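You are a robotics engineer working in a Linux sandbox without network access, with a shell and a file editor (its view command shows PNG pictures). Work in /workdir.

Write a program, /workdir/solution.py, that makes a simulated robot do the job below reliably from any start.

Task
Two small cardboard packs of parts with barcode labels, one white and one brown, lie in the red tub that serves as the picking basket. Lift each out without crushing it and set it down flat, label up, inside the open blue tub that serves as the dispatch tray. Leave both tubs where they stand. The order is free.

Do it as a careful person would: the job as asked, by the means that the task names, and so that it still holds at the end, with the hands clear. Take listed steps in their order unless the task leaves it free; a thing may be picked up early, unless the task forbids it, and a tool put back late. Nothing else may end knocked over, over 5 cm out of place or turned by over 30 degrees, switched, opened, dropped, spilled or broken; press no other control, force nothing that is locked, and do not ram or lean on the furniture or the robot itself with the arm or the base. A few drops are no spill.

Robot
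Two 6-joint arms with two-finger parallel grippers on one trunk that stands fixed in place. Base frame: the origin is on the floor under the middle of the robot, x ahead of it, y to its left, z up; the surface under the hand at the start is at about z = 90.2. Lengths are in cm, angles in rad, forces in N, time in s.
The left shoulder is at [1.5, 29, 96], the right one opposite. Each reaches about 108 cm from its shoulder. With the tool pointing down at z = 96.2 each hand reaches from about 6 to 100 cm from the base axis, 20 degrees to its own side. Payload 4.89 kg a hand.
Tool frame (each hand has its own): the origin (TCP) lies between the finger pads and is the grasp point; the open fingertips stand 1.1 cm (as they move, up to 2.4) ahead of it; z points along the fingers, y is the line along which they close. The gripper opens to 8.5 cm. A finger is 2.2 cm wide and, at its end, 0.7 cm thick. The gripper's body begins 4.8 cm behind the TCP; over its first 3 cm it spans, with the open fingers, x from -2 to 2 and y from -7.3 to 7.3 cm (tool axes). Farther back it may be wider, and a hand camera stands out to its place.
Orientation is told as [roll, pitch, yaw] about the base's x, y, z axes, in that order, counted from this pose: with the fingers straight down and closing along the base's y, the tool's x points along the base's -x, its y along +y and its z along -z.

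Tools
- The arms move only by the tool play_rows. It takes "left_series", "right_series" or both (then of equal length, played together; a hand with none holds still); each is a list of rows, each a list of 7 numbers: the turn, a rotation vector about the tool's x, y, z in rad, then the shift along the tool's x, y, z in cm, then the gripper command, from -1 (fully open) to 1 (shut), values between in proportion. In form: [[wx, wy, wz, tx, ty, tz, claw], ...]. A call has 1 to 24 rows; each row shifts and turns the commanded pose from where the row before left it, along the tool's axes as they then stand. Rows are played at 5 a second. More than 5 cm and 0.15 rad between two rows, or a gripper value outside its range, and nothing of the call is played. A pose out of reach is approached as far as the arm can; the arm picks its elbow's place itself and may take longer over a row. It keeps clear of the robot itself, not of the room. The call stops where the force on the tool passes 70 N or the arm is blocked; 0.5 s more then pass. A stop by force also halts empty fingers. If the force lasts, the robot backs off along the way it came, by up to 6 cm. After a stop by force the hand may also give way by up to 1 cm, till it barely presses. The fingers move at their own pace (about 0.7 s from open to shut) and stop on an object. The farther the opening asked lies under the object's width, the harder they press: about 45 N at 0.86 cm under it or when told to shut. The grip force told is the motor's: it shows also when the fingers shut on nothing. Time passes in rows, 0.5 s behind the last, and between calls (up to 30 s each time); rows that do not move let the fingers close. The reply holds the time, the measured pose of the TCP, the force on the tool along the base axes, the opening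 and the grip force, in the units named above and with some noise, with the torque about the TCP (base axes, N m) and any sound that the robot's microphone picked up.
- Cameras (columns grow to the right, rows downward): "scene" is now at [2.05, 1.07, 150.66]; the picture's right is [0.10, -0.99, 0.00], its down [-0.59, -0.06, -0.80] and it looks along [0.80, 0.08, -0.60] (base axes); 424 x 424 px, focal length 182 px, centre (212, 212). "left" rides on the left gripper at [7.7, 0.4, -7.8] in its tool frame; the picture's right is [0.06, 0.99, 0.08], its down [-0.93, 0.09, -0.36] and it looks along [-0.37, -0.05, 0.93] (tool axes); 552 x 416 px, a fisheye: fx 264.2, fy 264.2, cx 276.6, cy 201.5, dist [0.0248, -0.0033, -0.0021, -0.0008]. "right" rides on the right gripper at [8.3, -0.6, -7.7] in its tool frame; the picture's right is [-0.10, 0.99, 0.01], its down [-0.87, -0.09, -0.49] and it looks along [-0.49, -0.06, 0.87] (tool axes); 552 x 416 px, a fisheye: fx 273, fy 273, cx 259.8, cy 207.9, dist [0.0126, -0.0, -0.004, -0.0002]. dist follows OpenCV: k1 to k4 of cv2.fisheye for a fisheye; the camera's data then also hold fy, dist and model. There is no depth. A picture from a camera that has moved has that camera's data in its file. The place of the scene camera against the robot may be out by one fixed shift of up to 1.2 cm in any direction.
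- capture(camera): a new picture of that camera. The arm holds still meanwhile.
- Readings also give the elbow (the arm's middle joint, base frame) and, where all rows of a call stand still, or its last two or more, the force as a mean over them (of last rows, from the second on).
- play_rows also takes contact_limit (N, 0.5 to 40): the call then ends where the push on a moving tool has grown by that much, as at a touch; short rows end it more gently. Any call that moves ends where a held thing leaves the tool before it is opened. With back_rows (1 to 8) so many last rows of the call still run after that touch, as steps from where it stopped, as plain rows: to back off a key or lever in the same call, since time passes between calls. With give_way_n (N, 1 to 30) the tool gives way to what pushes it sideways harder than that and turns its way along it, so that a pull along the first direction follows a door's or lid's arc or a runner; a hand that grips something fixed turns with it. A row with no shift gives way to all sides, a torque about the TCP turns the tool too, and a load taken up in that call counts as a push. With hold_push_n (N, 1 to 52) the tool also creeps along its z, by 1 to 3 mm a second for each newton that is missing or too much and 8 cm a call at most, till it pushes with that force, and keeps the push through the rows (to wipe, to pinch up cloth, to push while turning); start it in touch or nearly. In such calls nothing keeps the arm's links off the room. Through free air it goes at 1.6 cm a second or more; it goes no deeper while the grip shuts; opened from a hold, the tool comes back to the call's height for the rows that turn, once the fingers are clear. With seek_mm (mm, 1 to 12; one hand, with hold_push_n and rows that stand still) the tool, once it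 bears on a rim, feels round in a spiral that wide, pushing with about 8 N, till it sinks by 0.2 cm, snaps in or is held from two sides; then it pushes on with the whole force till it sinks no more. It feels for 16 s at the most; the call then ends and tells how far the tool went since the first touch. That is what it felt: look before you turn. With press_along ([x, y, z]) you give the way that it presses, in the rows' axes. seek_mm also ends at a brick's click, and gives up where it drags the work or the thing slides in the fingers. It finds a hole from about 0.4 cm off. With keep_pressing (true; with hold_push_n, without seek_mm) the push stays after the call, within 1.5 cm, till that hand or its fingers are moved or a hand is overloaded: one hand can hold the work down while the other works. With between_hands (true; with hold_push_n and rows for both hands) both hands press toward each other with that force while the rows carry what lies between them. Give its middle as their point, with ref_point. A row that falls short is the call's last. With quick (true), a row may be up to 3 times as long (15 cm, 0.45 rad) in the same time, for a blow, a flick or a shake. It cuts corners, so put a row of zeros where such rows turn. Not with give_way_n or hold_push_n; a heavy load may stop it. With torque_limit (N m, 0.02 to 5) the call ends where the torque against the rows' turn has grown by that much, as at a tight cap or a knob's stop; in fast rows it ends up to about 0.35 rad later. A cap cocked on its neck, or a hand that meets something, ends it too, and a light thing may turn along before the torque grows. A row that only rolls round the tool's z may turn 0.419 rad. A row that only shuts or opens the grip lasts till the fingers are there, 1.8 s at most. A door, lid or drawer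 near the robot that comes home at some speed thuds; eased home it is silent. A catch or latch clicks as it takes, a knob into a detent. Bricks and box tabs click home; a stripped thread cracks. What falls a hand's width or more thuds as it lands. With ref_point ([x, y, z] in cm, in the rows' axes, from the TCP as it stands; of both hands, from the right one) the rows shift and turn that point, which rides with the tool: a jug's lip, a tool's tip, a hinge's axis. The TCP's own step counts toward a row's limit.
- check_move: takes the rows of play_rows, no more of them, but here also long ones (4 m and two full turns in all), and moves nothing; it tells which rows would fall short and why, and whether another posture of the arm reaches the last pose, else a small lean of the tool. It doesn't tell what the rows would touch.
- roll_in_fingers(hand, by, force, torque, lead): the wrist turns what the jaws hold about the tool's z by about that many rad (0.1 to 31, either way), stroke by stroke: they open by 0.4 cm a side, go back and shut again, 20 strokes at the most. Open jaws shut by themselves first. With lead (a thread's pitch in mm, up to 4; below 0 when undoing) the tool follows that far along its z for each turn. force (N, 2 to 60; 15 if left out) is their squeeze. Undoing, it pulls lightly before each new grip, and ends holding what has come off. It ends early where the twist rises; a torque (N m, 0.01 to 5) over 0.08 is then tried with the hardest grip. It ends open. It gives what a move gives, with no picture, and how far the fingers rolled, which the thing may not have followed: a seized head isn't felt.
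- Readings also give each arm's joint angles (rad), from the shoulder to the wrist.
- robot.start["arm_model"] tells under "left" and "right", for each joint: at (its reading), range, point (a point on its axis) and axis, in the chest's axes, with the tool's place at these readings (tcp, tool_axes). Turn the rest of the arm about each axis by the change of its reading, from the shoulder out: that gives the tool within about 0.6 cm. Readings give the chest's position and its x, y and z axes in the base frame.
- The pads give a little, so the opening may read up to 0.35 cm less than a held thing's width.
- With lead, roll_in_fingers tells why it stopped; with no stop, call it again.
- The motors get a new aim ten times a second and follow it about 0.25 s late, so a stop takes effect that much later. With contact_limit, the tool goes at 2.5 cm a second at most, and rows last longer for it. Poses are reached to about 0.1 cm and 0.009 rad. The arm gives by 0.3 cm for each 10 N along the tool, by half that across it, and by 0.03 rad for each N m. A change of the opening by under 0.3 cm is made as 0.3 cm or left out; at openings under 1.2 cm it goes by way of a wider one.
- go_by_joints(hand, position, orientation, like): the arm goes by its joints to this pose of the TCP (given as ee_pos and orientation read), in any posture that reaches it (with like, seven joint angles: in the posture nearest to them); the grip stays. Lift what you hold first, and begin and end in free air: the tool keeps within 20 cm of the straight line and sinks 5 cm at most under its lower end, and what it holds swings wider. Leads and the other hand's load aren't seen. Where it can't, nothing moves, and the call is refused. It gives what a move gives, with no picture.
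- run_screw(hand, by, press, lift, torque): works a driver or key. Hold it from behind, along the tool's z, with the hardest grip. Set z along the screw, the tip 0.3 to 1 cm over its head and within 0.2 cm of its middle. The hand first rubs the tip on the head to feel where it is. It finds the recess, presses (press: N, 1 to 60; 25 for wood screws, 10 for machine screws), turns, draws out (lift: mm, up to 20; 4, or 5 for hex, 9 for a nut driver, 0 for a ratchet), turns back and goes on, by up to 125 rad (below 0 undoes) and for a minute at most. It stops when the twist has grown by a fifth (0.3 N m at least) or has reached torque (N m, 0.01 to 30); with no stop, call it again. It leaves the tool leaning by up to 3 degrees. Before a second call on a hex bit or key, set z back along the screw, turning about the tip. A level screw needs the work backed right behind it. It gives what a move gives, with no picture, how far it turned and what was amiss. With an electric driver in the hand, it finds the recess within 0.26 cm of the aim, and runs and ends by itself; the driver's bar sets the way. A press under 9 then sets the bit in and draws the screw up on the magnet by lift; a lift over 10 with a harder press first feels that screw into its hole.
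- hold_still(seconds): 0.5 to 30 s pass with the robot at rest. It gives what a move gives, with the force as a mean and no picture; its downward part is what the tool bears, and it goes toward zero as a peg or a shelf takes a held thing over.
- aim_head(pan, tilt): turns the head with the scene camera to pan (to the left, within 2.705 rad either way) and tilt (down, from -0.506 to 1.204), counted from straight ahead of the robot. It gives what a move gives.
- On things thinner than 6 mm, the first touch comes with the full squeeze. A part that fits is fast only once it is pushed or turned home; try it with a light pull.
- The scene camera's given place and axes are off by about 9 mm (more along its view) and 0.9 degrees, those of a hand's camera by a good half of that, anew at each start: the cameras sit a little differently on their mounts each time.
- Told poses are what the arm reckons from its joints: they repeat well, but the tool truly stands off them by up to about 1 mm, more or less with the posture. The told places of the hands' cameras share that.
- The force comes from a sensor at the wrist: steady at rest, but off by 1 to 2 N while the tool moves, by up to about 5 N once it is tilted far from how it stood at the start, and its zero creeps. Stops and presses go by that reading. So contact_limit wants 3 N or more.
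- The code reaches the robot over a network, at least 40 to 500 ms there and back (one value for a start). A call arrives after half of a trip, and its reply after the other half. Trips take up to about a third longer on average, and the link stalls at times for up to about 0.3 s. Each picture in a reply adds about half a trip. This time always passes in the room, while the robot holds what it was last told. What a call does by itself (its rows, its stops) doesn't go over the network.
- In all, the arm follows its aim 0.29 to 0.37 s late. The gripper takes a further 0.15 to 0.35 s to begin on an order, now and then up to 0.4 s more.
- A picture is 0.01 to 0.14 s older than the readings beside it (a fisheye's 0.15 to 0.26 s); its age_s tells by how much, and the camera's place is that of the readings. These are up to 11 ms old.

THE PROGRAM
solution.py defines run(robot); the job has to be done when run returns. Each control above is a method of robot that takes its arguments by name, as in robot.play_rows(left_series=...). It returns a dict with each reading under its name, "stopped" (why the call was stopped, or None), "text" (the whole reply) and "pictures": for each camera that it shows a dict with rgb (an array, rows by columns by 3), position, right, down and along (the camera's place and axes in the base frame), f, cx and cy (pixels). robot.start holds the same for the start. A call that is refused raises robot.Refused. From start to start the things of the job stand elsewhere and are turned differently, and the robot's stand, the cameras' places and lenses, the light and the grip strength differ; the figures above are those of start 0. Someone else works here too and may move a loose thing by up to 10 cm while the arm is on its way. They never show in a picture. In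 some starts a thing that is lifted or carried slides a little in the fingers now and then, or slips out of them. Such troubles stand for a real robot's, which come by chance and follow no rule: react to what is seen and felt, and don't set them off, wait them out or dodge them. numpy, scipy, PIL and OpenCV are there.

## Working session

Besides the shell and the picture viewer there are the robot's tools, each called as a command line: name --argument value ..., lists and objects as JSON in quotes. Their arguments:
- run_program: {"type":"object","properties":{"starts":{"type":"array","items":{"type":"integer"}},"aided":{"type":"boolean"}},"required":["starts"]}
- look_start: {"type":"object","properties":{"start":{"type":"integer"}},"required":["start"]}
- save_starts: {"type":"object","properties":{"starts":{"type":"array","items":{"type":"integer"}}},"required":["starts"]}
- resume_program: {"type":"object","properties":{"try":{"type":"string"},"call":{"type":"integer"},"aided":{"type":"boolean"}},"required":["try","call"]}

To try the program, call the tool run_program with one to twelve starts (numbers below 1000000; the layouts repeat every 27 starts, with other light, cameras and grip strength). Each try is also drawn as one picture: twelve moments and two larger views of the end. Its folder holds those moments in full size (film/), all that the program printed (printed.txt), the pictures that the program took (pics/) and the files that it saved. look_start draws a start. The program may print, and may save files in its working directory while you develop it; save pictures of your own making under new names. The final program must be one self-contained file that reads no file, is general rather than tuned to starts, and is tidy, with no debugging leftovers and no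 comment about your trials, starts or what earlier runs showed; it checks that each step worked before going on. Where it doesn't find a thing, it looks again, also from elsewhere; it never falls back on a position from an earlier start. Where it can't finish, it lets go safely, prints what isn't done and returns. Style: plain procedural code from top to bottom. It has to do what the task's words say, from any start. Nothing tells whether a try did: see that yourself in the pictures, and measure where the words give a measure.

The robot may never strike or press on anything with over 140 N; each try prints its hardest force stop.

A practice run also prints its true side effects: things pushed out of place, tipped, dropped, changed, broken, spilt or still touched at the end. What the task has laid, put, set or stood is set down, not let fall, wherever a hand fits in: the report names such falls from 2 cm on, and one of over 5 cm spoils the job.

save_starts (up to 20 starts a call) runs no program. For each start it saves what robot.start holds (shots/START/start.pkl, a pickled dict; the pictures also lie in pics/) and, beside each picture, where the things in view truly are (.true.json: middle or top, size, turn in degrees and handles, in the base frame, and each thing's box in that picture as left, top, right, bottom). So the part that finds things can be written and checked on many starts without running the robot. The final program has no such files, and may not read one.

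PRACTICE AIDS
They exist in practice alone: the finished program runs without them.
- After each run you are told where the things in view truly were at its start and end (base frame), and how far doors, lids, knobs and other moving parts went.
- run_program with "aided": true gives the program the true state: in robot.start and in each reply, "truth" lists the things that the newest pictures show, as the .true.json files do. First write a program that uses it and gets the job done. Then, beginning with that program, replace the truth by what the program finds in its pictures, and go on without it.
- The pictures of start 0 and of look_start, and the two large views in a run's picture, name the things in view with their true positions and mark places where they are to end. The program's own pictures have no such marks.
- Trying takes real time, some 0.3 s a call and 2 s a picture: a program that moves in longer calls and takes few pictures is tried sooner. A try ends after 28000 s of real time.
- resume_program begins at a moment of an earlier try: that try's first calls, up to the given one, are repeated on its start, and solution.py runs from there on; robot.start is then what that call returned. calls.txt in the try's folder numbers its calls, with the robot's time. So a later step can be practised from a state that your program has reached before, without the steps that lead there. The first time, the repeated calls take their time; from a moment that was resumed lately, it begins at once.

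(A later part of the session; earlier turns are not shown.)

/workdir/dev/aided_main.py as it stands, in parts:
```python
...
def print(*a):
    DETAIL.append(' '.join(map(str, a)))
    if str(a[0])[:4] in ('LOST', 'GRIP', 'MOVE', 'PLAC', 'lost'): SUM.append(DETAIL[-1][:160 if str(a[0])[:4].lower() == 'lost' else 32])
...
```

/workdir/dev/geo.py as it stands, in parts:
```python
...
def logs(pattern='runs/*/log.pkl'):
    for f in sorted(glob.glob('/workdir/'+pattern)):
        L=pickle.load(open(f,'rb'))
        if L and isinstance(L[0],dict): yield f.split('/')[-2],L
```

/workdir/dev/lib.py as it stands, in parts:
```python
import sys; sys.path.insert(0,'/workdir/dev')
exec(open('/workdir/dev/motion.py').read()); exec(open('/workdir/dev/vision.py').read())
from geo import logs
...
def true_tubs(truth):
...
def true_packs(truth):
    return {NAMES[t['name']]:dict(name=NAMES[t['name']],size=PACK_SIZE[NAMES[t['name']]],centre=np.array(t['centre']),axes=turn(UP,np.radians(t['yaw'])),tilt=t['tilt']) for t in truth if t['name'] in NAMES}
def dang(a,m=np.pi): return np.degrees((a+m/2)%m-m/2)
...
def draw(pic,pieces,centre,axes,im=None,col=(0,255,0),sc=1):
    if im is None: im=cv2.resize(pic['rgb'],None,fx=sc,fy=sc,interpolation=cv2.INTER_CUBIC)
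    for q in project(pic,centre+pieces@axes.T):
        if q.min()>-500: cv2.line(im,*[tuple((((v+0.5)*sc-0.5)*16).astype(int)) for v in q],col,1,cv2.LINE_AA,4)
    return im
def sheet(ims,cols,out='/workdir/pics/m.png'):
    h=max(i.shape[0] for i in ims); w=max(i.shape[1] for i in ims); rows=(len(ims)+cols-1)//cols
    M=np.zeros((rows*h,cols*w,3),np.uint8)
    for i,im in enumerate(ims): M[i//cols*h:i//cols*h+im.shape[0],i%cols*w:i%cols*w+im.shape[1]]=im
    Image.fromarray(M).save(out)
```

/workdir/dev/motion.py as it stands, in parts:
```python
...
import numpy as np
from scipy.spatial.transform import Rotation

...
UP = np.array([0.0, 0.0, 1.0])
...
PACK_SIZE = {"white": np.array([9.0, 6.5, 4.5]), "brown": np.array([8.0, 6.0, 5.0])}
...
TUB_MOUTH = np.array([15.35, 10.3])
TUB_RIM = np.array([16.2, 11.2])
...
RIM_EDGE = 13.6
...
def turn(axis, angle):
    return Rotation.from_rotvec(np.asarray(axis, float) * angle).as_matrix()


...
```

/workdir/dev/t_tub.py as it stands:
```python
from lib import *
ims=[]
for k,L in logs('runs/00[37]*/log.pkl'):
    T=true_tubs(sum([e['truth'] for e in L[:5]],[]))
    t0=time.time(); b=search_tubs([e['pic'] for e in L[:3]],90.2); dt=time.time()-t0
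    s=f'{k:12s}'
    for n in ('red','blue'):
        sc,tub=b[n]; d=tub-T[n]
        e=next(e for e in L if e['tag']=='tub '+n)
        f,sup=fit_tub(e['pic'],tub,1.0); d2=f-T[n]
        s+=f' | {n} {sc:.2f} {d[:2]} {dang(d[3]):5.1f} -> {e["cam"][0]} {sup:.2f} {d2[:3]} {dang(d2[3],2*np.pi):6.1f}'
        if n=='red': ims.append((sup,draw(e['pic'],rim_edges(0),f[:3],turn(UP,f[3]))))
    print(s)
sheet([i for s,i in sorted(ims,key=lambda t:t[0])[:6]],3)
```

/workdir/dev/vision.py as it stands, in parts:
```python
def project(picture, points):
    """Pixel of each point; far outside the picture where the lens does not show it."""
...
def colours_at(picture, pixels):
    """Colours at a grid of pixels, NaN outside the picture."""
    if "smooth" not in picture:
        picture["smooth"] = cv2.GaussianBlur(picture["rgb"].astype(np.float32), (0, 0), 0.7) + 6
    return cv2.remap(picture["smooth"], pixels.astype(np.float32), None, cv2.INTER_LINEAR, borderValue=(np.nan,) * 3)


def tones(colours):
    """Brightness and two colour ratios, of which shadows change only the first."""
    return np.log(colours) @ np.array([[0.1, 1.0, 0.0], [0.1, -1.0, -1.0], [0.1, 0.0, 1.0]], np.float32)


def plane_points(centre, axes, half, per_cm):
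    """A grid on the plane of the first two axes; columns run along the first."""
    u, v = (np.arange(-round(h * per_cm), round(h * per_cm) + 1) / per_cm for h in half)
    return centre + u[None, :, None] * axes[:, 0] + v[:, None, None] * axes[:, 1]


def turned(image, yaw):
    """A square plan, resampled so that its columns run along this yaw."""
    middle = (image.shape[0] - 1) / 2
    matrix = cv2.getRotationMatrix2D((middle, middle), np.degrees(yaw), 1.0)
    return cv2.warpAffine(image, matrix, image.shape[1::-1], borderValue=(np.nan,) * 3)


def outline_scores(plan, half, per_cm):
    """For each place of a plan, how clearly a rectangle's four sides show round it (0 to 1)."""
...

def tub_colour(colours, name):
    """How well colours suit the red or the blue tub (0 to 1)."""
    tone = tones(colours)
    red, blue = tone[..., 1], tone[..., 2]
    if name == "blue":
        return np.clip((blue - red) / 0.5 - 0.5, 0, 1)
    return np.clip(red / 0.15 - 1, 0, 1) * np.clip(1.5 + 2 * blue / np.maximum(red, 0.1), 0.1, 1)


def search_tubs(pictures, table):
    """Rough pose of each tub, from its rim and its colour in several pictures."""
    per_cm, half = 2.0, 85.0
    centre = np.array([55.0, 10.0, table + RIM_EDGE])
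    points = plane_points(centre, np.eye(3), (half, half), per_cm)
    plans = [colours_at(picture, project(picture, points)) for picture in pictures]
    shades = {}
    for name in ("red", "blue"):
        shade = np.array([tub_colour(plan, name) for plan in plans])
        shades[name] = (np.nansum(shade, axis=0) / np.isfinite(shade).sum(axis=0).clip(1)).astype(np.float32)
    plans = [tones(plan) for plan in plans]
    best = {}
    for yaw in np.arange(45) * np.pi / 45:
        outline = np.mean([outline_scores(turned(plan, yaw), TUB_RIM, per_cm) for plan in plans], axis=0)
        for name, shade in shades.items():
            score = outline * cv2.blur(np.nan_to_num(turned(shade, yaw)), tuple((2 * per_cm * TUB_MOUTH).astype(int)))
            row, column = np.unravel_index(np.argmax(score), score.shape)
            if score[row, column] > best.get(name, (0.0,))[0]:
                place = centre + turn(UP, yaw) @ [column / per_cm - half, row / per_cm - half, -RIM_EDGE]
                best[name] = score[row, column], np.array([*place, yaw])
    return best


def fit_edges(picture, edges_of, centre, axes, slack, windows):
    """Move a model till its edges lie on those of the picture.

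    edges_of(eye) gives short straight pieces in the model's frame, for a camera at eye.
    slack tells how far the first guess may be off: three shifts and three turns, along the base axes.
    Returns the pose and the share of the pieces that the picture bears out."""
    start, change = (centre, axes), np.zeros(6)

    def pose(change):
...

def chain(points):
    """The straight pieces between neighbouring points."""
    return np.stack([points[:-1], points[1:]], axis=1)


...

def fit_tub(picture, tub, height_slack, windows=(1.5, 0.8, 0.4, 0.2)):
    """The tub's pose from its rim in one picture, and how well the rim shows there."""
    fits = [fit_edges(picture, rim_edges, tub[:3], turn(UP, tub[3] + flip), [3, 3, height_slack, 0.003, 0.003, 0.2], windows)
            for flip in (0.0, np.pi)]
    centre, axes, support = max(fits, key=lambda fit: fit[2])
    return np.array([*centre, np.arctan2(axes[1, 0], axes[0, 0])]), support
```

View /workdir/pics/m.png

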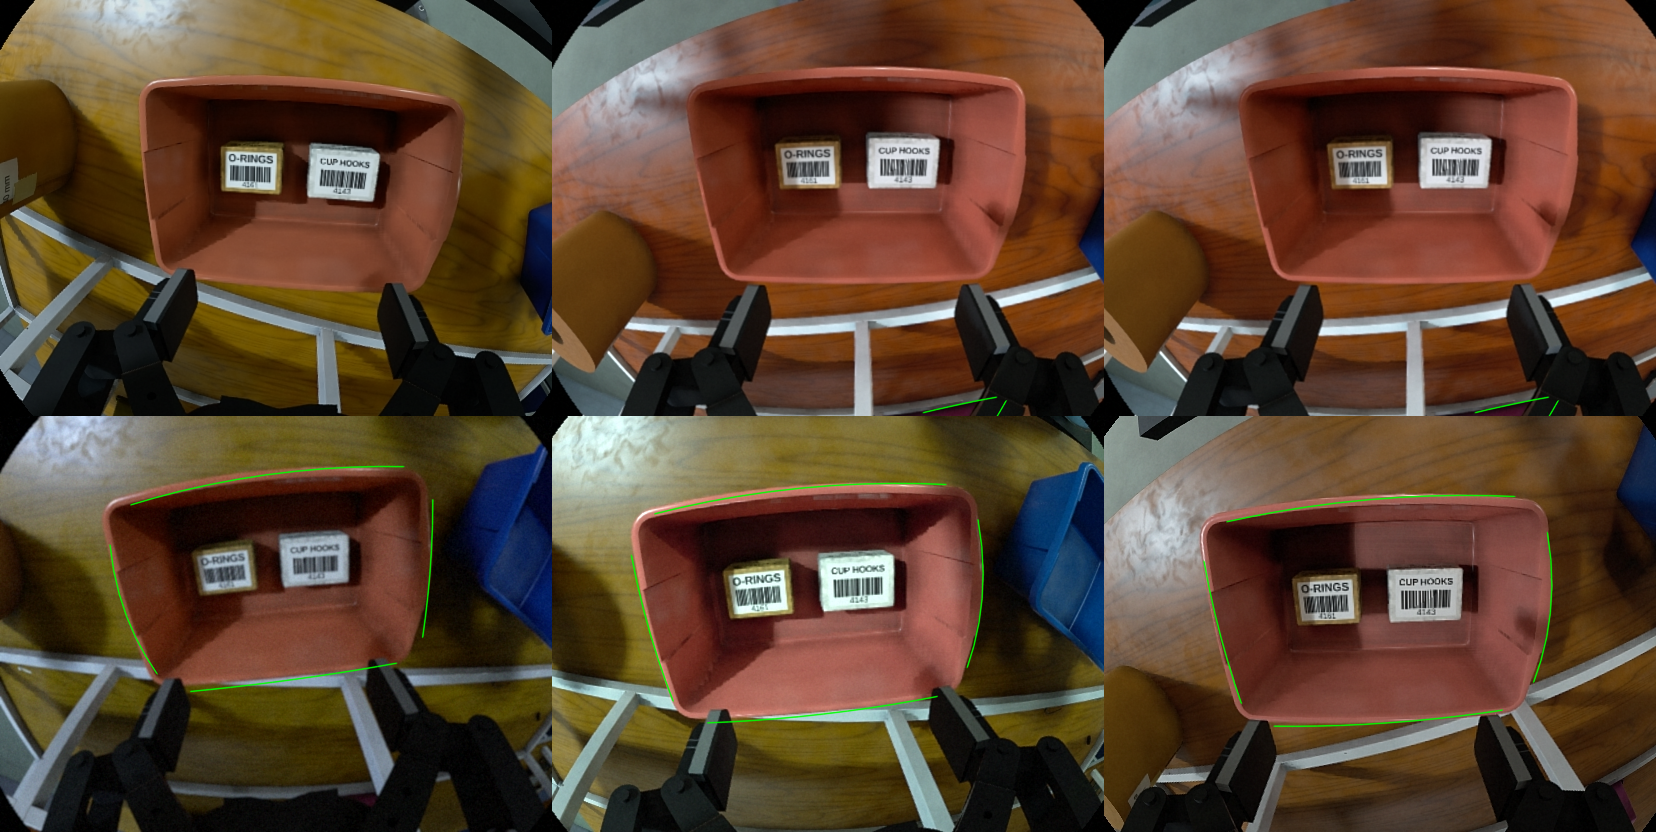

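```bash
cd /workdir/dev && python3 - <<'E'
s=open('vision.py').read()
a=s.index('def fit_edges'); b=s.index('def chain')
s=s[:a]+'''def find_borders(picture, pixels, normal, reach):
    """Where the thing ends along each outward normal, in pixels, and how clear that is (0 to 1).

    The colours just inside and outside the expected outline tell the thing from its background."""
    offsets = np.arange(-2 * reach - 4, 2 * reach + 4.1, max(0.5, reach / 8))
    grid = pixels[:, :, None] + offsets[:, None] * normal[:, None, None]
    profile = colours_at(picture, grid.reshape(-1, len(offsets), 2)).reshape(*grid.shape[:3], 3).mean(axis=1)
    valid = np.isfinite(profile[..., 0])
    profile = np.nan_to_num(profile, nan=1.0)
    tone = tones(profile) / 0.07
    likeness = []
    for side in (-1, 1):
        known = tone[valid & (side * offsets > 0.5 * reach + 1)][::3]
        distance = cdist(tone.reshape(-1, 3), known, "sqeuclidean")
        likeness.append(((1 + distance / 4) ** -3).sum(axis=1).reshape(valid.shape) / max(len(known), 1) + 1e-9)
    inside = np.where(valid, likeness[0] / (likeness[0] + likeness[1]), 0.5)
    gap = offsets[:, None] - offsets
    step = np.sign(gap) * np.exp(-0.5 * (gap / (1.5 + 0.5 * reach)) ** 2)
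    drop = -2 * (inside - 0.5) @ step / np.abs(step).sum(axis=0).max()
    peak = np.argmax(drop * np.exp(-0.5 * (offsets / reach / 1.5) ** 2), axis=1)
    contrast = np.linalg.norm(np.gradient(profile, axis=1), axis=-1) * np.abs(np.gradient(inside, axis=1)) ** 0.5
    mass = (np.abs(gap[peak]) < 2.1) * contrast ** 2 + 1e-12 * (gap[peak] == 0)
    seen = valid[:, np.abs(offsets) < reach].all(axis=1)
    return mass @ offsets / mass.sum(axis=1), seen * np.clip(2 * drop[np.arange(len(peak)), peak], 0, 1), seen


def fit_outline(picture, outline_of, centre, axes, slack, windows):
    """Move a model till its outline lies on that in the picture.

    outline_of(eye) gives short straight pieces in the model's frame, for a camera at eye.
    slack tells how far the first guess may be off: three shifts and three turns, along the base axes.
    Returns the pose and the share of the outline that the picture bears out."""
    change, prior = np.zeros(6), 1 / np.square(slack)

    def pose(change):
        return centre + change[:3], turn(change[3:], 1.0) @ axes

    def placed(points, change):
        p, R = pose(change)
        return p + points @ R.T

    for window in windows:
        p, R = pose(change)
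        pieces = outline_of((picture["position"] - p) @ R)
        points = pieces[:, :1] + np.linspace(0, 1, 9)[:, None] * (pieces[:, 1:] - pieces[:, :1])
        pixels = project(picture, placed(points, change))
        middle = placed(points.mean(axis=(0, 1)), change)
        normal = (pixels[:, -1] - pixels[:, 0]) @ [[0, 1], [-1, 0]]
        normal *= np.sign(((pixels[:, 4] - project(picture, middle)) * normal).sum(axis=1, keepdims=True))
        normal /= np.linalg.norm(normal, axis=1, keepdims=True) + 1e-9
        reach = np.clip(window * picture["f"] / np.linalg.norm(middle - picture["position"]), 2.0, 20.0)
        offset, clear, seen = find_borders(picture, pixels, normal, reach)

        def misses(change):
            return ((project(picture, placed(points[:, 4], change)) - pixels[:, 4]) * normal).sum(axis=1) - offset

        for spread in (2 * reach, reach, reach / 2):
            miss = misses(change)
            slope = np.column_stack([(misses(change + 1e-4 * e) - miss) / 1e-4 for e in np.eye(6)])
            weight = clear / (1 + (miss / spread) ** 2) ** 2 / spread ** 2
            change -= np.linalg.solve(slope.T @ (weight[:, None] * slope) + np.diag(prior),
                                      slope.T @ (weight * miss) + prior * change)
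    return *pose(change), clear[np.abs(misses(change)) < reach].sum() / max(seen.sum(), 0.6 * len(seen))


'''+s[b:]
s=s.replace('fit_edges(','fit_outline(').replace('rim_edges','rim_outline').replace("(1.5, 0.8, 0.4, 0.2)","(1.5, 1.0, 0.5, 0.25)")
s=s.replace('''    plans = [tones(plan) for plan in plans]
''','''        shades[name][np.hypot(points[..., 0], points[..., 1]) > 108] = 0
    plans = [tones(plan) for plan in plans]
''')
open('vision.py','w').write(s)
m=open('motion.py').read()
m=m.replace("from scipy.spatial.transform","from scipy.spatial.distance import cdist\nfrom scipy.spatial.transform")
open('motion.py','w').write(m)
E
sed -i 's/rim_edges/rim_outline/' t_tub.py; python3 t_tub.py
```

```text
003_start0   | red 0.30 [ 0.49 -0.42]  -1.0 -> r 1.00 [ 0.17 -0.68  0.08]    0.5 | blue 0.66 [ 1.24 -0.17]   0.0 -> l 1.00 [ 0.1  -0.81  0.63]   -0.6
003_start1   | red 0.34 [1.29 0.46]   0.0 -> l 1.00 [ 0.68 -0.19 -0.27]   -1.0 | blue 0.75 [ 1.1  -0.37]  -1.0 -> r 1.00 [ 0.19 -0.11  0.23]   -0.2
003_start2   | red 0.39 [-0.09  0.02]   2.0 -> r 1.00 [ 0.12  0.06 -0.21]   -0.6 | blue 0.72 [-0.1  -0.37]  -1.0 -> l 1.00 [-0.34  0.01  0.04]    0.6
003_start3   | red 0.36 [-0.88  0.39]   0.0 -> l 0.99 [-0.36 -0.02 -0.51]   -0.5 | blue 0.46 [ 0.24 -1.22]   0.0 -> l 1.00 [-0.08 -0.36 -0.68]   -0.7
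003_start5   | red 0.28 [0.8  1.61]  -1.0 -> l 0.99 [ 0.15 -0.26 -0.12]    0.2 | blue 0.52 [0.97 0.66]   0.0 -> l 1.00 [ 0.1   0.13 -0.33]   -0.0
003_start6   | red 0.15 [-0.13 -0.16]   2.0 -> r 1.00 [-0.48  0.48  0.37]    0.2 | blue 0.85 [-0.45 -0.82]  -1.0 -> l 1.00 [-0.5  -0.23  1.03]   -0.2
003_start8   | red 0.41 [1.05 0.06]   1.0 -> l 1.00 [-0.2  -0.13 -0.22]   -0.0 | blue 0.57 [-0.05 -0.33]  -1.0 -> r 1.00 [-0.28  0.85  0.18]   -0.5
003_start9   | red 0.42 [0.72 0.89]  -1.0 -> l 1.00 [0.03 0.26 1.13]   -0.5 | blue 0.77 [-0.09  0.56]   0.0 -> r 0.94 [ 0.4  -0.2  -0.13]   -0.0
007_start10  | red 0.40 [1.12 0.84]   1.0 -> r 0.92 [-0.4   0.25 -0.26]    0.8 | blue 0.50 [1.89 0.6 ]  -3.0 -> l 1.00 [ 0.5  -0.62  0.35]   -0.3
007_start11  | red 0.53 [ 0.4  -0.17]   0.0 -> l 1.00 [0.26 0.02 0.11]   -0.3 | blue 0.81 [-0.71  0.53]   0.0 -> l 1.00 [ 0.35 -0.12  0.05]   -0.2
007_start12  | red 0.31 [ 0.19 -0.33]   2.0 -> l 1.00 [ 0.32 -0.8   0.54]    0.2 | blue 0.63 [ 1.01 -0.52]  -1.0 -> r 0.97 [ 0.24 -0.5   0.47]    0.1
007_start13  | red 0.53 [-0.21 -0.57]   1.0 -> l 1.00 [ 0.01 -0.6   0.68]    0.0 | blue 0.60 [ 0.47 -0.1 ]   0.0 -> l 1.00 [ 0.47 -0.09  0.53]   -0.1
007_start27  | red 0.29 [2.79 0.43]   3.0 -> r 0.65 [ 1.62 -0.01 -0.62] -179.0 | blue 0.54 [ 1.68 -0.41]   0.0 -> l 0.97 [ 0.74  0.2  -0.35]    0.1
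007_start28  | red 0.32 [1.75 0.65]   0.0 -> l 1.00 [ 0.33 -0.04  0.3 ]   -0.6 | blue 0.73 [1.35 0.72]  -1.0 -> r 1.00 [ 0.45 -0.1   0.09]   -0.2
007_start29  | red 0.35 [-0.09  0.02]   2.0 -> r 1.00 [-0.16 -0.12 -0.19]   -0.7 | blue 0.70 [-0.22 -0.86]  -1.0 -> l 0.97 [ 0.93 -0.6  -0.31]   -0.2
007_start30  | red 0.58 [-0.21 -0.51]   0.0 -> l 1.00 [ 0.26 -0.82  0.62]   -0.0 | blue 0.58 [-0.27  0.1 ]   0.0 -> l 1.00 [ 0.84 -0.03  0.55]   -0.2
007_start31  | red 0.14 [0.94 0.55]   0.0 -> r 1.00 [ 0.31 -0.34 -0.48]   -0.8 | blue 0.61 [1.5  0.77]   0.0 -> l 1.00 [ 0.51 -0.19  0.56]   -0.7
007_start32  | red 0.38 [1.25 1.06]  -1.0 -> l 0.98 [ 0.04 -0.05 -0.07]   -0.1 | blue 0.38 [ 1.13 -0.37]   4.0 -> l 1.00 [ 0.09  0.05 -0.23]   -0.3
007_start5   | red 0.28 [0.8  1.61]  -1.0 -> l 0.99 [ 0.15 -0.26 -0.12]    0.2 | blue 0.52 [0.97 0.66]   0.0 -> l 1.00 [ 0.1   0.13 -0.33]   -0.0
007_start7   | red 0.37 [1.55 0.62]   2.0 -> r 0.97 [-0.22 -0.22  0.28]    0.0 | blue 0.69 [ 0.57 -0.32]  -1.0 -> l 1.00 [-0.24  0.5  -0.32]    0.8
```

View /workdir/pics/m.png

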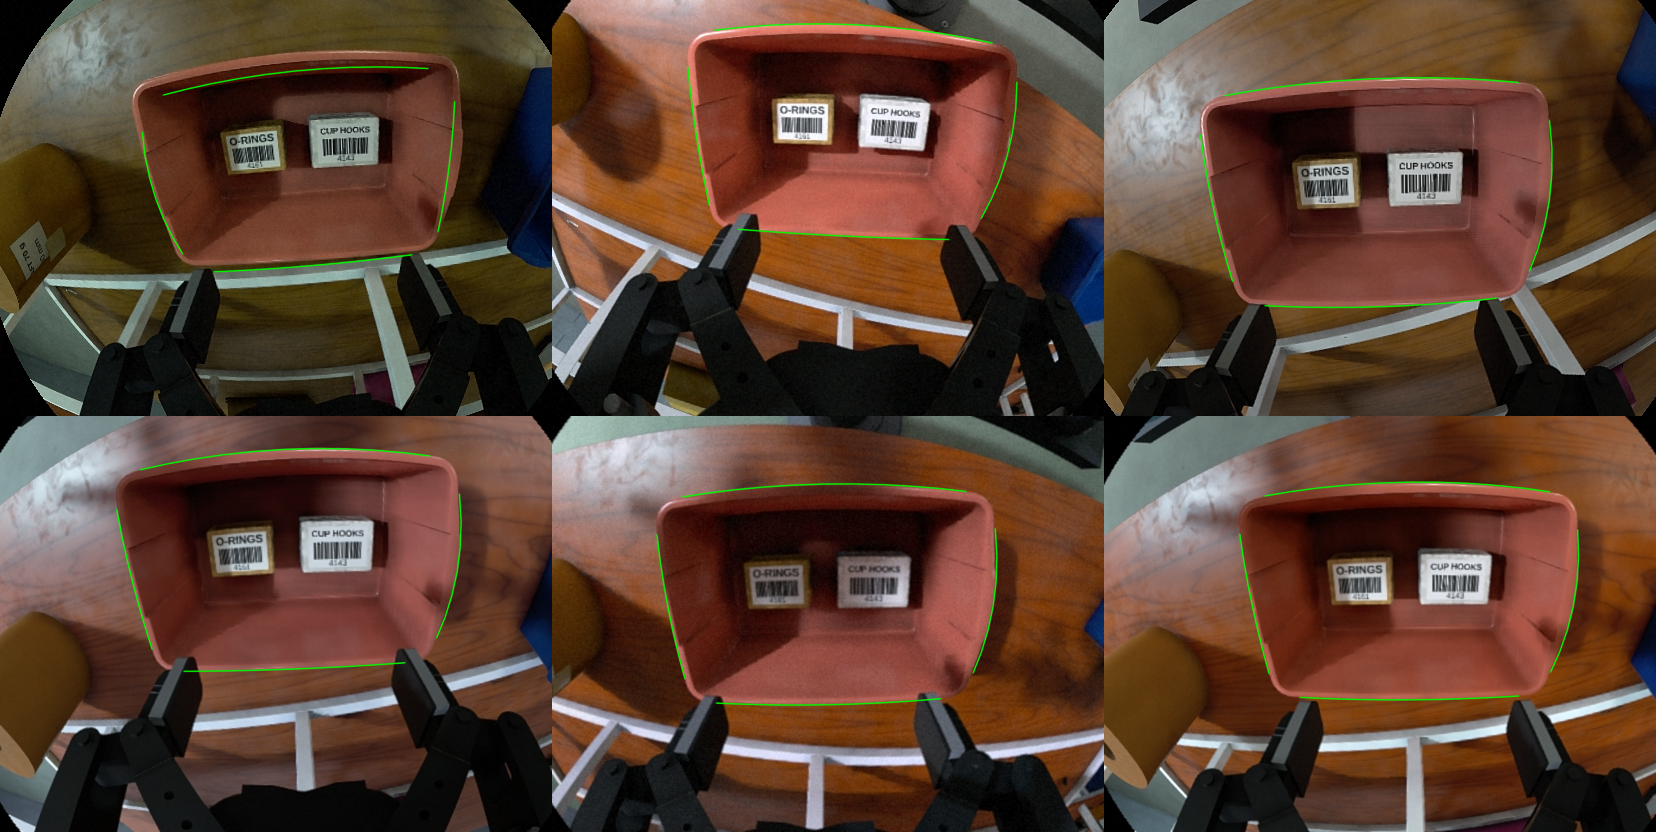

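```bash
cd /workdir/dev && python3 - <<'E'
s=open('vision.py').read()
a=s.index('def tub_colour'); b=s.index('def find_borders')
s=s[:a]+'''def tub_colour(colours, name):
    """How well colours suit the red or the blue tub (0 to 1)."""
    tone = tones(colours)
    red, blue = tone[..., 1], tone[..., 2]
    if name == "blue":
        return np.clip((blue - red) / 0.5 - 0.5, 0, 1)
    return np.clip(red / 0.15 - 1, 0, 1) * np.clip(1.5 + blue / np.maximum(red, 0.1), 0.2, 1)


def search_tub(pictures, name, table):
    """Rough poses of this tub, the likeliest first, from its rim and its colour in several pictures."""
    per_cm, half = 2.0, 90.0
    centre = np.array([55.0, 0.0, table + RIM_EDGE])
    points = plane_points(centre, np.eye(3), (half, half), per_cm)
    plans = [colours_at(picture, project(picture, points)) for picture in pictures]
    shade = np.array([tub_colour(plan, name) for plan in plans])
    shade = (np.nansum(shade, axis=0) / np.isfinite(shade).sum(axis=0).clip(1)).astype(np.float32)
    shade[np.hypot(points[..., 0], points[..., 1]) > 108] = 0
    plans = [tones(plan) for plan in plans]
    peaks = []
    for yaw in np.arange(45) * np.pi / 45:
        outline = np.mean([outline_scores(turned(plan, yaw), TUB_RIM, per_cm) for plan in plans], axis=0)
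        score = outline * cv2.blur(np.nan_to_num(turned(shade, yaw)), tuple((2 * per_cm * TUB_MOUTH).astype(int)))
        row, column = np.unravel_index(np.argmax(score), score.shape)
        place = centre + turn(UP, yaw) @ [column / per_cm - half, row / per_cm - half, -RIM_EDGE]
        peaks.append((score[row, column], np.array([*place, yaw])))
    guesses = []
    for sc, tub in sorted(peaks, key=lambda peak: -peak[0]):
        if all(np.linalg.norm(tub[:2] - other[:2]) > 10 for _,other in guesses):
            guesses.append((sc,tub))
    return guesses[:3]


'''+s[b:]
s=s.replace("(1.5, 1.0, 0.5, 0.25)","(2.5, 2.0, 1.5, 1.0, 0.5, 0.25)").replace("2.0, 20.0)","2.0, 30.0)")
open('vision.py','w').write(s)
E
cat > t_tub.py <<'E'
from lib import *
ims=[]; rng=np.random.default_rng(0)
for k,L in logs('runs/00[37]*/log.pkl'):
    T=true_tubs(sum([e['truth'] for e in L[:5]],[]))
    s=f'{k:12s}'
    for n in ('red','blue'):
        b=search_tub([e['pic'] for e in L[:3]],n,90.2)
        sc,tub=b[0]; d=tub-T[n]
        e=next(e for e in L if e['tag']=='tub '+n)
        f,sup=fit_tub(e['pic'],tub,1.0); d2=f-T[n]
        t0=time.time(); res=[fit_tub(e['pic'],T[n]+rng.normal(size=4)*[2,2,.5,.07],1.0) for _ in range(5)]; dt=(time.time()-t0)/5
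        bad=[(round(su,2),round(np.linalg.norm(g[:3]-f[:3]),1)) for g,su in res if np.linalg.norm(g[:3]-f[:3])>0.3]
        s+=f' | {n} {np.array([x[0] for x in b[:2]])} {np.linalg.norm(d[:2]):.1f} -> {sup:.2f} {d2[:3]} {np.array(bad).ravel()}'
    print(s,round(dt,2))
E
python3 t_tub.py
```

```text
003_start0   | red [0.51] 0.8 -> 1.00 [ 0.17 -0.68  0.08] [] | blue [0.65] 1.4 -> 1.00 [ 0.1  -0.81  0.63] [] 0.05
003_start1   | red [0.49] 1.2 -> 1.00 [ 0.68 -0.19 -0.27] [] | blue [0.75] 1.1 -> 1.00 [ 0.19 -0.11  0.23] [] 0.04
003_start2   | red [0.5] 0.2 -> 1.00 [ 0.12  0.06 -0.21] [] | blue [0.72] 0.6 -> 1.00 [-0.34  0.01  0.04] [0.63 7.1 ] 0.04
003_start3   | red [0.47] 0.6 -> 0.99 [-0.36 -0.02 -0.51] [] | blue [0.46] 1.4 -> 1.00 [-0.08 -0.36 -0.68] [] 0.04
003_start5   | red [0.56 0.21] 1.9 -> 0.99 [ 0.15 -0.26 -0.12] [] | blue [0.52] 0.9 -> 1.00 [ 0.1   0.13 -0.33] [] 0.04
003_start6   | red [0.44 0.26] 0.6 -> 1.00 [-0.48  0.48  0.37] [] | blue [0.85] 0.8 -> 1.00 [-0.51 -0.23  1.04] [0.84 1.3  0.98 0.7  0.7  3.5 ] 0.04
003_start8   | red [0.53] 0.9 -> 1.00 [-0.2  -0.13 -0.22] [] | blue [0.57] 0.2 -> 1.00 [-0.28  0.85  0.18] [] 0.04
003_start9   | red [0.44 0.33] 1.0 -> 1.00 [0.03 0.26 1.13] [0.65 7.3 ] | blue [0.77] 0.6 -> 0.94 [ 0.4  -0.2  -0.13] [] 0.04
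007_start10  | red [0.45 0.2 ] 1.6 -> 0.92 [-0.4   0.25 -0.26] [0.93 0.8 ] | blue [0.5] 1.9 -> 1.00 [ 0.49 -0.62  0.37] [0.97 1.  ] 0.04
007_start11  | red [0.54 0.34] 0.1 -> 1.00 [0.26 0.02 0.11] [] | blue [0.8] 1.0 -> 1.00 [ 0.35 -0.12  0.05] [] 0.04
007_start12  | red [0.49 0.28] 0.2 -> 1.00 [ 0.32 -0.8   0.54] [0.78 2.5 ] | blue [0.63] 1.3 -> 0.97 [ 0.24 -0.5   0.47] [0.91 0.9  0.64 2.5  0.84 0.9 ] 0.04
007_start13  | red [0.59] 0.6 -> 1.00 [ 0.01 -0.6   0.68] [] | blue [0.6] 0.3 -> 1.00 [ 0.47 -0.09  0.53] [0.41 3.8  0.97 0.3 ] 0.04
007_start27  | red [0.46 0.2 ] 2.8 -> 0.88 [0.04 0.83 0.45] [1.  0.9 1.  0.9 1.  0.9 1.  0.9 1.  0.9] | blue [0.54] 2.0 -> 1.00 [ 0.74  0.19 -0.35] [0.91 0.9 ] 0.04
007_start28  | red [0.39 0.2 ] 1.6 -> 1.00 [ 0.33 -0.04  0.3 ] [] | blue [0.74] 1.3 -> 1.00 [ 0.45 -0.1   0.09] [] 0.04
007_start29  | red [0.54] 0.2 -> 1.00 [-0.16 -0.12 -0.19] [] | blue [0.7] 1.1 -> 0.97 [ 0.92 -0.6  -0.31] [] 0.03
007_start30  | red [0.62] 0.2 -> 1.00 [ 0.26 -0.82  0.62] [0.46 5.3 ] | blue [0.59] 0.7 -> 1.00 [ 0.84 -0.03  0.55] [] 0.04
007_start31  | red [0.43] 1.1 -> 1.00 [ 0.31 -0.34 -0.48] [] | blue [0.62] 1.6 -> 1.00 [ 0.51 -0.19  0.57] [] 0.04
007_start32  | red [0.5  0.31] 1.4 -> 0.98 [ 0.04 -0.05 -0.07] [] | blue [0.38] 0.8 -> 1.00 [ 0.09  0.05 -0.23] [] 0.04
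007_start5   | red [0.56 0.21] 1.9 -> 0.99 [ 0.15 -0.26 -0.12] [] | blue [0.52] 0.9 -> 1.00 [ 0.1   0.13 -0.33] [0.77 6.3  0.69 2.5 ] 0.04
007_start7   | red [0.55] 1.3 -> 0.97 [-0.22 -0.22  0.28] [0.53 2.9 ] | blue [0.69] 0.8 -> 1.00 [-0.24  0.51 -0.32] [0.46 7.6 ] 0.04
```

```bash
cd /workdir/dev && python3 - <<'E'
s=open('vision.py').read()
s=s.replace("""    for sc, tub in sorted(peaks, key=lambda peak: -peak[0]):
        if all(np.linalg.norm(tub[:2] - other[:2]) > 10 for _,other in guesses):
            guesses.append((sc,tub))""","""    for _, tub in sorted(peaks, key=lambda peak: -peak[0]):
        if all(np.linalg.norm(tub[:2] - other[:2]) > 10 for other in guesses):
            guesses.append(tub)""")
s=s.replace("""    return *pose(change), clear[np.abs(misses(change)) < reach].sum() / max(seen.sum(), 0.6 * len(seen))""",
"""    support = np.sum(clear / (1 + (misses(change) / reach) ** 2)) / max(seen.sum(), 0.6 * len(seen))
    return *pose(change), support""")
a=s.index('def fit_tub')
s=s[:a]+'''def fit_tub(picture, tub, height_slack):
    """The tub's pose from its rim in one picture, and how well the rim shows there."""
    best, table = (tub, 0.0), tub[2]
    for windows in ((2.5, 2.0, 1.5, 1.0, 0.5, 0.25), (2.0, 1.0, 0.5, 0.25), (1.0, 0.5, 0.25)):
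        x, y, _, yaw = best[0]
        for flip in (0.0, np.pi):
            centre, axes, support = fit_outline(picture, rim_outline, np.array([x, y, table]), turn(UP, yaw + flip),
                                                [3, 3, height_slack, 0.003, 0.003, 0.2], windows)
            if support > best[1]:
                best = np.array([*centre, np.arctan2(axes[1, 0], axes[0, 0])]), support
    return best


def box_outline(size, eye):
    """The edges that part a box's seen faces from its hidden ones."""
    pieces = []
    for along, (a, b) in enumerate(((1, 2), (0, 2), (0, 1))):
        for side_a, side_b in itertools.product((-1, 1), repeat=2):
            if (side_a * eye[a] > size[a] / 2) != (side_b * eye[b] > size[b] / 2):
                points = np.zeros((int(size[along] / 1.3) + 1, 3))
                points[:, along] = np.linspace(-0.44, 0.44, len(points))
                points[:, a], points[:, b] = side_a / 2, side_b / 2
                pieces.append(chain(points * size))
    return np.vstack(pieces)


def label_pattern(size, per_cm):
    """The light and dark of a pack's label: title, barcode and number."""
    points = plane_points(np.zeros(3), np.eye(3), 0.44 * size[:2], 4 * per_cm) / size
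    pattern = np.zeros(points.shape[:2], np.float32)
    for half, low, high, ink in ((0.365, 0.19, 0.335, 0.45), (0.34, -0.243, 0.1, 0.7), (0.13, -0.39, -0.266, 0.3)):
        pattern[(np.abs(points[..., 0]) < half) & (points[..., 1] > low) & (points[..., 1] < high)] = -ink
    shape = [2 * round(0.42 * side * per_cm) + 1 for side in size[:2]]
    middle = (np.array(pattern.shape[::-1]) - 1) / 2
    grid = np.stack(np.meshgrid(*[m + 4 * (np.arange(n) - n // 2) for m, n in zip(middle, shape)]), axis=-1)
    return cv2.remap(cv2.GaussianBlur(pattern, (0, 0), 3), grid.astype(np.float32), None, cv2.INTER_LINEAR)


def ink_plan(picture, centre, axes, half, per_cm):
    """A straightened view of a plane in which print shows as negative values, whatever the light."""
    colours = colours_at(picture, project(picture, plane_points(centre, axes, half, 2 * per_cm)))
    light = np.nan_to_num(np.log(colours.min(axis=-1)), nan=2.0)
    paper = cv2.morphologyEx(cv2.blur(light, (3, 3)), cv2.MORPH_CLOSE, np.ones((int(1.6 * per_cm) | 1,) * 2))
    return cv2.GaussianBlur(np.maximum(light - paper, -1.0), (0, 0), 1.5)[::2, ::2]
E
echo
```

```text
  File "<stdin>", line 11
    s=s[:a]+'''def fit_tub(picture, tub, height_slack):
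            ^
SyntaxError: unterminated triple-quoted string literal (detected at line 54)
```

```bash
cd /workdir/dev && python3 - <<'EOF'
s=open('vision.py').read()
s=s.replace("""    for sc, tub in sorted(peaks, key=lambda peak: -peak[0]):
        if all(np.linalg.norm(tub[:2] - other[:2]) > 10 for _,other in guesses):
            guesses.append((sc,tub))""","""    for _, tub in sorted(peaks, key=lambda peak: -peak[0]):
        if all(np.linalg.norm(tub[:2] - other[:2]) > 10 for other in guesses):
            guesses.append(tub)""")
s=s.replace("""    return *pose(change), clear[np.abs(misses(change)) < reach].sum() / max(seen.sum(), 0.6 * len(seen))""",
"""    support = np.sum(clear / (1 + (misses(change) / reach) ** 2)) / max(seen.sum(), 0.6 * len(seen))
    return *pose(change), support""")
a=s.index('def fit_tub')
open('vision.py','w').write(s[:a])
EOF
cat >> vision.py <<'EOF'
def fit_tub(picture, tub, height_slack):
    """The tub's pose from its rim in one picture, and how well the rim shows there."""
    best, table = (tub, 0.0), tub[2]
    for windows in ((2.5, 2.0, 1.5, 1.0, 0.5, 0.25), (2.0, 1.0, 0.5, 0.25), (1.0, 0.5, 0.25)):
        x, y, _, yaw = best[0]
        for flip in (0.0, np.pi):
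            centre, axes, support = fit_outline(picture, rim_outline, np.array([x, y, table]), turn(UP, yaw + flip),
                                                [3, 3, height_slack, 0.003, 0.003, 0.2], windows)
            if support > best[1]:
                best = np.array([*centre, np.arctan2(axes[1, 0], axes[0, 0])]), support
    return best


def box_outline(size, eye):
    """The edges that part a box's seen faces from its hidden ones."""
    pieces = []
    for along, (a, b) in enumerate(((1, 2), (0, 2), (0, 1))):
        for side_a, side_b in itertools.product((-1, 1), repeat=2):
            if (side_a * eye[a] > size[a] / 2) != (side_b * eye[b] > size[b] / 2):
                points = np.zeros((int(size[along] / 1.3) + 1, 3))
                points[:, along] = np.linspace(-0.44, 0.44, len(points))
                points[:, a], points[:, b] = side_a / 2, side_b / 2
                pieces.append(chain(points * size))
    return np.vstack(pieces)


def label_pattern(size, per_cm):
    """The light and dark of a pack's label: title, barcode and number."""
    points = plane_points(np.zeros(3), np.eye(3), 0.42 * size[:2], per_cm) / size
    pattern = 0.0
    for half, low, high, ink in ((0.365, 0.19, 0.335, 0.45), (0.34, -0.243, 0.1, 0.7), (0.13, -0.39, -0.266, 0.3)):
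        along = (half - np.abs(points[..., 0])) * size[0]
        across = np.minimum(points[..., 1] - low, high - points[..., 1]) * size[1]
        pattern = pattern - ink * np.clip(0.5 + 2.5 * along, 0, 1) * np.clip(0.5 + 2.5 * across, 0, 1)
    return (pattern - pattern.mean()).astype(np.float32)


def ink_plan(picture, centre, axes, half, per_cm):
    """A straightened view of a plane in which print is dark on an even ground, whatever the light."""
    colours = colours_at(picture, project(picture, plane_points(centre, axes, half, 2 * per_cm)))
    light = cv2.GaussianBlur(np.nan_to_num(colours.min(axis=-1), nan=6.0), (0, 0), 1.2)[::2, ::2]
    paper = cv2.morphologyEx(light, cv2.MORPH_CLOSE, np.ones((int(2.6 * per_cm) | 1,) * 2))
    return (light / paper - 1).astype(np.float32)


def label_scores(plan, pattern):
    """How well the label matches at each place of a plan (up to 1); faint print counts for less."""
    plan, window = np.nan_to_num(plan), pattern.shape[::-1]
    plan = cv2.blur(plan, (3, 1))
    spread = cv2.blur(plan ** 2, window) - cv2.blur(plan, window) ** 2
    return cv2.filter2D(plan, -1, pattern) / pattern.size / pattern.std() / np.sqrt(spread + 0.08 ** 2)


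def search_labels(picture, size, centre, half):
    """Likely poses of a pack that lies label up with its middle near this centre, the best first."""
    per_cm = 5.0
    plan = ink_plan(picture, centre + UP * size[2] / 2, np.eye(3), (half, half), per_cm)
    pattern, peaks = label_pattern(size, per_cm), []
    for yaw in np.arange(72) * np.pi / 36:
        scores = label_scores(turned(plan, yaw), pattern)
        for _ in range(2):
            _, score, _, (column, row) = cv2.minMaxLoc(scores)
            cv2.circle(scores, (column, row), int(4 * per_cm), 0.0, -1)
            peaks.append((score, centre + turn(UP, yaw) @ [column / per_cm - half, row / per_cm - half, 0], turn(UP, yaw)))
    poses = []
    for score, middle, axes in sorted(peaks, key=lambda peak: -peak[0]):
        if score > 0.4 and all(np.linalg.norm(middle - other) > 3 for other, _ in poses):
            poses.append((middle, axes))
    return poses[:3]


def label_match(picture, pack):
    """How well the label shows on the pack's top (up to 1)."""
    size, axes = pack["size"], pack["axes"]
    plan = ink_plan(picture, pack["centre"] + axes[:, 2] * size[2] / 2, axes, (6.0, 5.0), 5.0)
    return label_scores(plan, label_pattern(size, 5.0))[24:27, 29:32].max()


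def border_tint(picture, pack):
    """How much browner than the label the card round it is."""
    x, tint = np.linspace(-0.38, 0.38, 12), []
    for y in (0.455, 0.375):
        rows = np.array([np.column_stack(np.broadcast_arrays(x, side * y, 0.5)) for side in (-1, 1)])
        tone = tones(colours_at(picture, project(picture, pack["centre"] + (rows * pack["size"]) @ pack["axes"].T)))
        tint.append(np.median(np.nan_to_num(tone[..., 1] - tone[..., 2])))
    return tint[0] - tint[1]


def fit_pack(picture, pack, height_slack, tilt_slack=0.003, windows=(0.6, 0.4, 0.2, 0.1)):
    """The pack's pose from its outline in one picture, and how well the outline shows there."""
    centre, axes, support = fit_outline(picture, lambda eye: box_outline(pack["size"], eye), pack["centre"], pack["axes"],
                                        [1, 1, height_slack, tilt_slack, tilt_slack, 0.1], windows)
    return dict(pack, centre=centre, axes=axes), support
EOF
cat > t_pack.py <<'E'
from lib import *
rows=[]; ims=[]
for k,L in logs('runs/00[37]*/log.pkl'):
    for i,e in enumerate(L[:30]):
        if e['tag'] not in ('tub red','hover','pre','down','after','tub blue','lost'): continue
        P=true_packs(e['truth']); p=np.array(e['reading'][e['cam']+'_ee_pos']); pic=e['pic']
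        for n in ('white','brown'):
            size=PACK_SIZE[n]; t=P.get(n)
            z=[x for x in e['truth'] if x['name']=='storage tub'][0]['foot_top_z'][0]
            t0=time.time(); c=search_labels(pic,size,np.array([p[0],p[1],z+0.3+size[2]/2]),22); dt=time.time()-t0
            hit=False
            for cen,ax in c:
                pk,sup=fit_pack(pic,dict(name=n,size=size,centre=cen,axes=ax),1.0)
                lm=label_match(pic,pk); tint=border_tint(pic,pk)
                who=min(P,key=lambda m:np.linalg.norm(P[m]['centre']-pk['centre'])) if P else None
                d=pk['centre']-P[who]['centre'] if who else np.ones(3)*99
                kind='none' if np.linalg.norm(d[:2])>2 else ('same' if who==n else 'other')
                ang=dang(np.arctan2(pk['axes'][1,0],pk['axes'][0,0])-np.arctan2(P[who]['axes'][1,0],P[who]['axes'][0,0]),2*np.pi) if who else 0
                rows.append((k,i,e['tag'],n,kind,sup,lm,tint,d,ang)); hit|=kind=='same'
            if t is not None and not hit and np.linalg.norm(t['centre'][:2]-p[:2])<(4 if e['tag'] in('pre','down','hover','after') else 14): print('MISS',k,i,e['tag'],n)
pickle.dump(rows,open('/tmp/rows.pkl','wb')); print(dt)
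for n in ('white','brown'):
  for kind in ('same','other','none'):
    for tag in (('tub red','tub blue','hover','pre','down','after') if kind=='same' else (None,)):
        r=[x for x in rows if x[3]==n and x[4]==kind and tag in (None,x[2])]
        if r: print(n,kind,tag,len(r),*[f'{nm} {np.percentile([x[j] for x in r],[0,5,50,95,100])}' for nm,j in (('sup',5),('lab',6),('tint',7))], 'ang',np.percentile([abs(x[9]) for x in r],[50,95,100]))
E
time python3 t_pack.py
```

```text
MISS 003_start0 9 down brown
MISS 003_start0 16 pre white
MISS 003_start1 7 down brown
MISS 003_start3 7 down brown
MISS 003_start5 7 down brown
MISS 003_start5 12 after brown
MISS 003_start8 7 down brown
MISS 007_start12 9 lost white
MISS 007_start27 15 down brown
MISS 007_start29 22 lost brown
MISS 007_start7 15 down brown
0.15388083457946777
white same tub red 25 sup [0.8  0.84 0.97 0.99 0.99] lab [0.81 0.84 0.87 0.9  0.9 ] tint [0.03 0.03 0.04 0.13 0.17] ang [0.31 1.05 1.08]
white same tub blue 15 sup [0.79 0.81 0.96 0.99 0.99] lab [0.79 0.8  0.85 0.87 0.87] tint [-0.    0.    0.02  0.04  0.04] ang [0.49 1.26 1.76]
white same hover 43 sup [0.72 0.78 0.92 1.   1.  ] lab [0.76 0.79 0.87 0.89 0.9 ] tint [0.   0.01 0.03 0.06 0.07] ang [0.34 1.12 1.61]
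white same pre 23 sup [0.72 0.73 0.86 0.93 0.99] lab [0.64 0.74 0.83 0.89 0.89] tint [0.   0.01 0.03 0.08 0.09] ang [0.28 1.37 1.52]
white same down 22 sup [0.55 0.71 0.91 0.97 0.97] lab [0.53 0.61 0.74 0.84 0.88] tint [-0.   -0.    0.05  0.08  0.1 ] ang [0.35 1.18 1.34]
white same after 20 sup [0.71 0.71 0.89 1.   1.  ] lab [0.66 0.69 0.86 0.9  0.9 ] tint [0.01 0.01 0.03 0.04 0.04] ang [0.5  1.16 1.21]
white other None 138 sup [0.64 0.67 0.76 0.9  0.99] lab [0.55 0.69 0.83 0.87 0.89] tint [-0.47  0.37  0.56  0.87  0.99] ang [0.41 1.19 3.93]
white none None 486 sup [0.01 0.11 0.28 0.51 0.95] lab [-0.16  0.03  0.54  0.72  0.9 ] tint [-1.16 -0.35  0.    0.24  0.89] ang [ 89.23 179.06 179.85]
brown same tub red 24 sup [0.81 0.83 0.95 0.99 0.99] lab [0.73 0.86 0.89 0.9  0.91] tint [0.39 0.45 0.56 0.63 0.79] ang [0.42 1.19 1.32]
brown same tub blue 17 sup [0.76 0.78 0.87 0.97 0.97] lab [0.71 0.71 0.87 0.89 0.89] tint [0.3  0.32 0.46 0.55 0.6 ] ang [0.68 1.88 1.95]
brown same hover 48 sup [0.75 0.8  0.9  0.97 1.  ] lab [0.66 0.86 0.88 0.9  0.91] tint [0.49 0.52 0.62 0.72 0.87] ang [0.35 1.08 1.59]
brown same pre 21 sup [0.74 0.74 0.84 0.9  0.91] lab [0.65 0.82 0.86 0.9  0.9 ] tint [0.5  0.55 0.68 0.94 1.21] ang [0.21 0.93 1.12]
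brown same down 12 sup [0.8  0.81 0.9  0.97 0.98] lab [0.6  0.61 0.76 0.85 0.86] tint [0.52 0.54 0.93 1.16 1.36] ang [0.26 0.7  0.8 ]
brown same after 22 sup [0.8  0.82 0.91 0.98 0.99] lab [0.6  0.67 0.85 0.89 0.9 ] tint [0.46 0.51 0.58 0.73 0.76] ang [0.35 0.82 0.84]
brown other None 151 sup [0.59 0.71 0.89 0.99 1.  ] lab [0.56 0.68 0.85 0.9  0.91] tint [-0.01  0.01  0.03  0.07  0.1 ] ang [0.38 1.13 1.92]
brown none None 478 sup [0.01 0.1  0.29 0.51 0.98] lab [-0.1   0.05  0.54  0.72  0.9 ] tint [-0.96 -0.4   0.    0.21  0.81] ang [ 91.53 178.27 179.91]
real	1m59.737s
user	1m59.859s
sys	0m0.500s
```

```bash
cd /workdir/dev && cat > t2.py <<'E'
from lib import *
rows=pickle.load(open('/tmp/rows.pkl','rb')); R=dict(logs('runs/00[37]*/log.pkl'))
sel=[('003_start0',9,'brown'),('003_start0',16,'white'),('003_start1',7,'brown'),('003_start5',12,'brown'),('007_start12',9,'white'),('007_start29',22,'brown')]
for x in rows:
    if (x[4]=='none' and x[5]>0.6) or (x[3]=='white' and x[4]=='other' and x[7]<0.25) or (x[4]=='same' and x[5]<0.7): print(x[:5],np.array(x[5:8]),x[8],round(x[9])); sel.append((x[0],x[1],x[3]))
ims=[]
for k,i,n in sel[:12]:
    e=R[k][i]; pic=e['pic']; size=PACK_SIZE[n]; p=e['reading'][e['cam']+'_ee_pos']
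    z=[x for x in e['truth'] if x['name']=='storage tub'][0]['foot_top_z'][0]; im=None
    for cen,ax in search_labels(pic,size,np.array([p[0],p[1],z+0.3+size[2]/2]),22):
        im=draw(pic,box_outline(size,(pic['position']-cen)@ax),cen,ax,im,(255,255,0))
        pk,sup=fit_pack(pic,dict(name=n,size=size,centre=cen,axes=ax),1.0)
        im=draw(pic,box_outline(size,(pic['position']-pk['centre'])@pk['axes']),pk['centre'],pk['axes'],im)
    im=pic['rgb'].copy() if im is None else im
    cv2.putText(im,f'{k} {i} {n}',(5,20),0,0.6,(255,255,255),1); ims.append(im)
sheet(ims,3)
E
python3 t2.py
```

```text
('003_start1', 20, 'after', 'white', 'other') [ 0.69  0.8  -0.47] [ 0.02 -0.39 -0.97] -1
('003_start5', 13, 'hover', 'brown', 'none') [ 0.66  0.06 -0.23] [-21.34  17.66   0.43] -177
('003_start5', 14, 'pre', 'white', 'none') [0.88 0.89 0.03] [ 3.21  4.06 -0.54] 0
('003_start5', 14, 'pre', 'brown', 'none') [0.98 0.9  0.03] [3.26 3.41 0.3 ] 0
('003_start8', 12, 'after', 'white', 'none') [ 0.64  0.54 -0.03] [3.73 0.69 0.49] 180
('003_start8', 14, 'pre', 'white', 'none') [0.95 0.85 0.04] [ 2.43 -1.31 -0.61] -1
('003_start8', 14, 'pre', 'brown', 'none') [0.88 0.84 0.05] [ 2.14 -1.06  0.08] -1
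('003_start9', 7, 'down', 'white', 'same') [0.55 0.73 0.1 ] [0.47 0.03 0.72] -1
('003_start9', 7, 'down', 'brown', 'none') [ 0.73  0.23 -0.03] [ 3.72  2.62 -1.02] 89
('003_start9', 14, 'pre', 'white', 'none') [0.71 0.69 0.69] [-3.01 -2.    0.09] -1
('003_start9', 14, 'pre', 'brown', 'none') [0.7  0.75 0.7 ] [-2.34 -1.78  0.72] -1
('003_start9', 18, 'down', 'white', 'other') [0.65 0.55 0.2 ] [ 0.58  0.09 -0.33] 4
('007_start12', 11, 'tub blue', 'white', 'none') [ 0.6   0.36 -0.69] [-10.74 -21.2    0.32] -177
('007_start12', 11, 'tub blue', 'brown', 'none') [ 0.64  0.44 -0.96] [-10.38 -21.58   0.35] -178
('007_start27', 15, 'down', 'brown', 'none') [0.62 0.49 0.03] [ 0.42  6.85 -0.49] 177
('007_start28', 23, 'tub blue', 'white', 'none') [0.64 0.14 0.32] [ 0.51  4.42 -0.16] -86
('007_start29', 14, 'pre', 'white', 'none') [0.93 0.9  0.01] [-0.03  3.61 -0.56] 0
('007_start29', 14, 'pre', 'brown', 'none') [0.9  0.9  0.01] [0.19 3.33 0.32] 0
('007_start7', 5, 'hover', 'white', 'none') [ 0.6   0.67 -0.29] [ 4.51 -1.21 -0.23] -178
```

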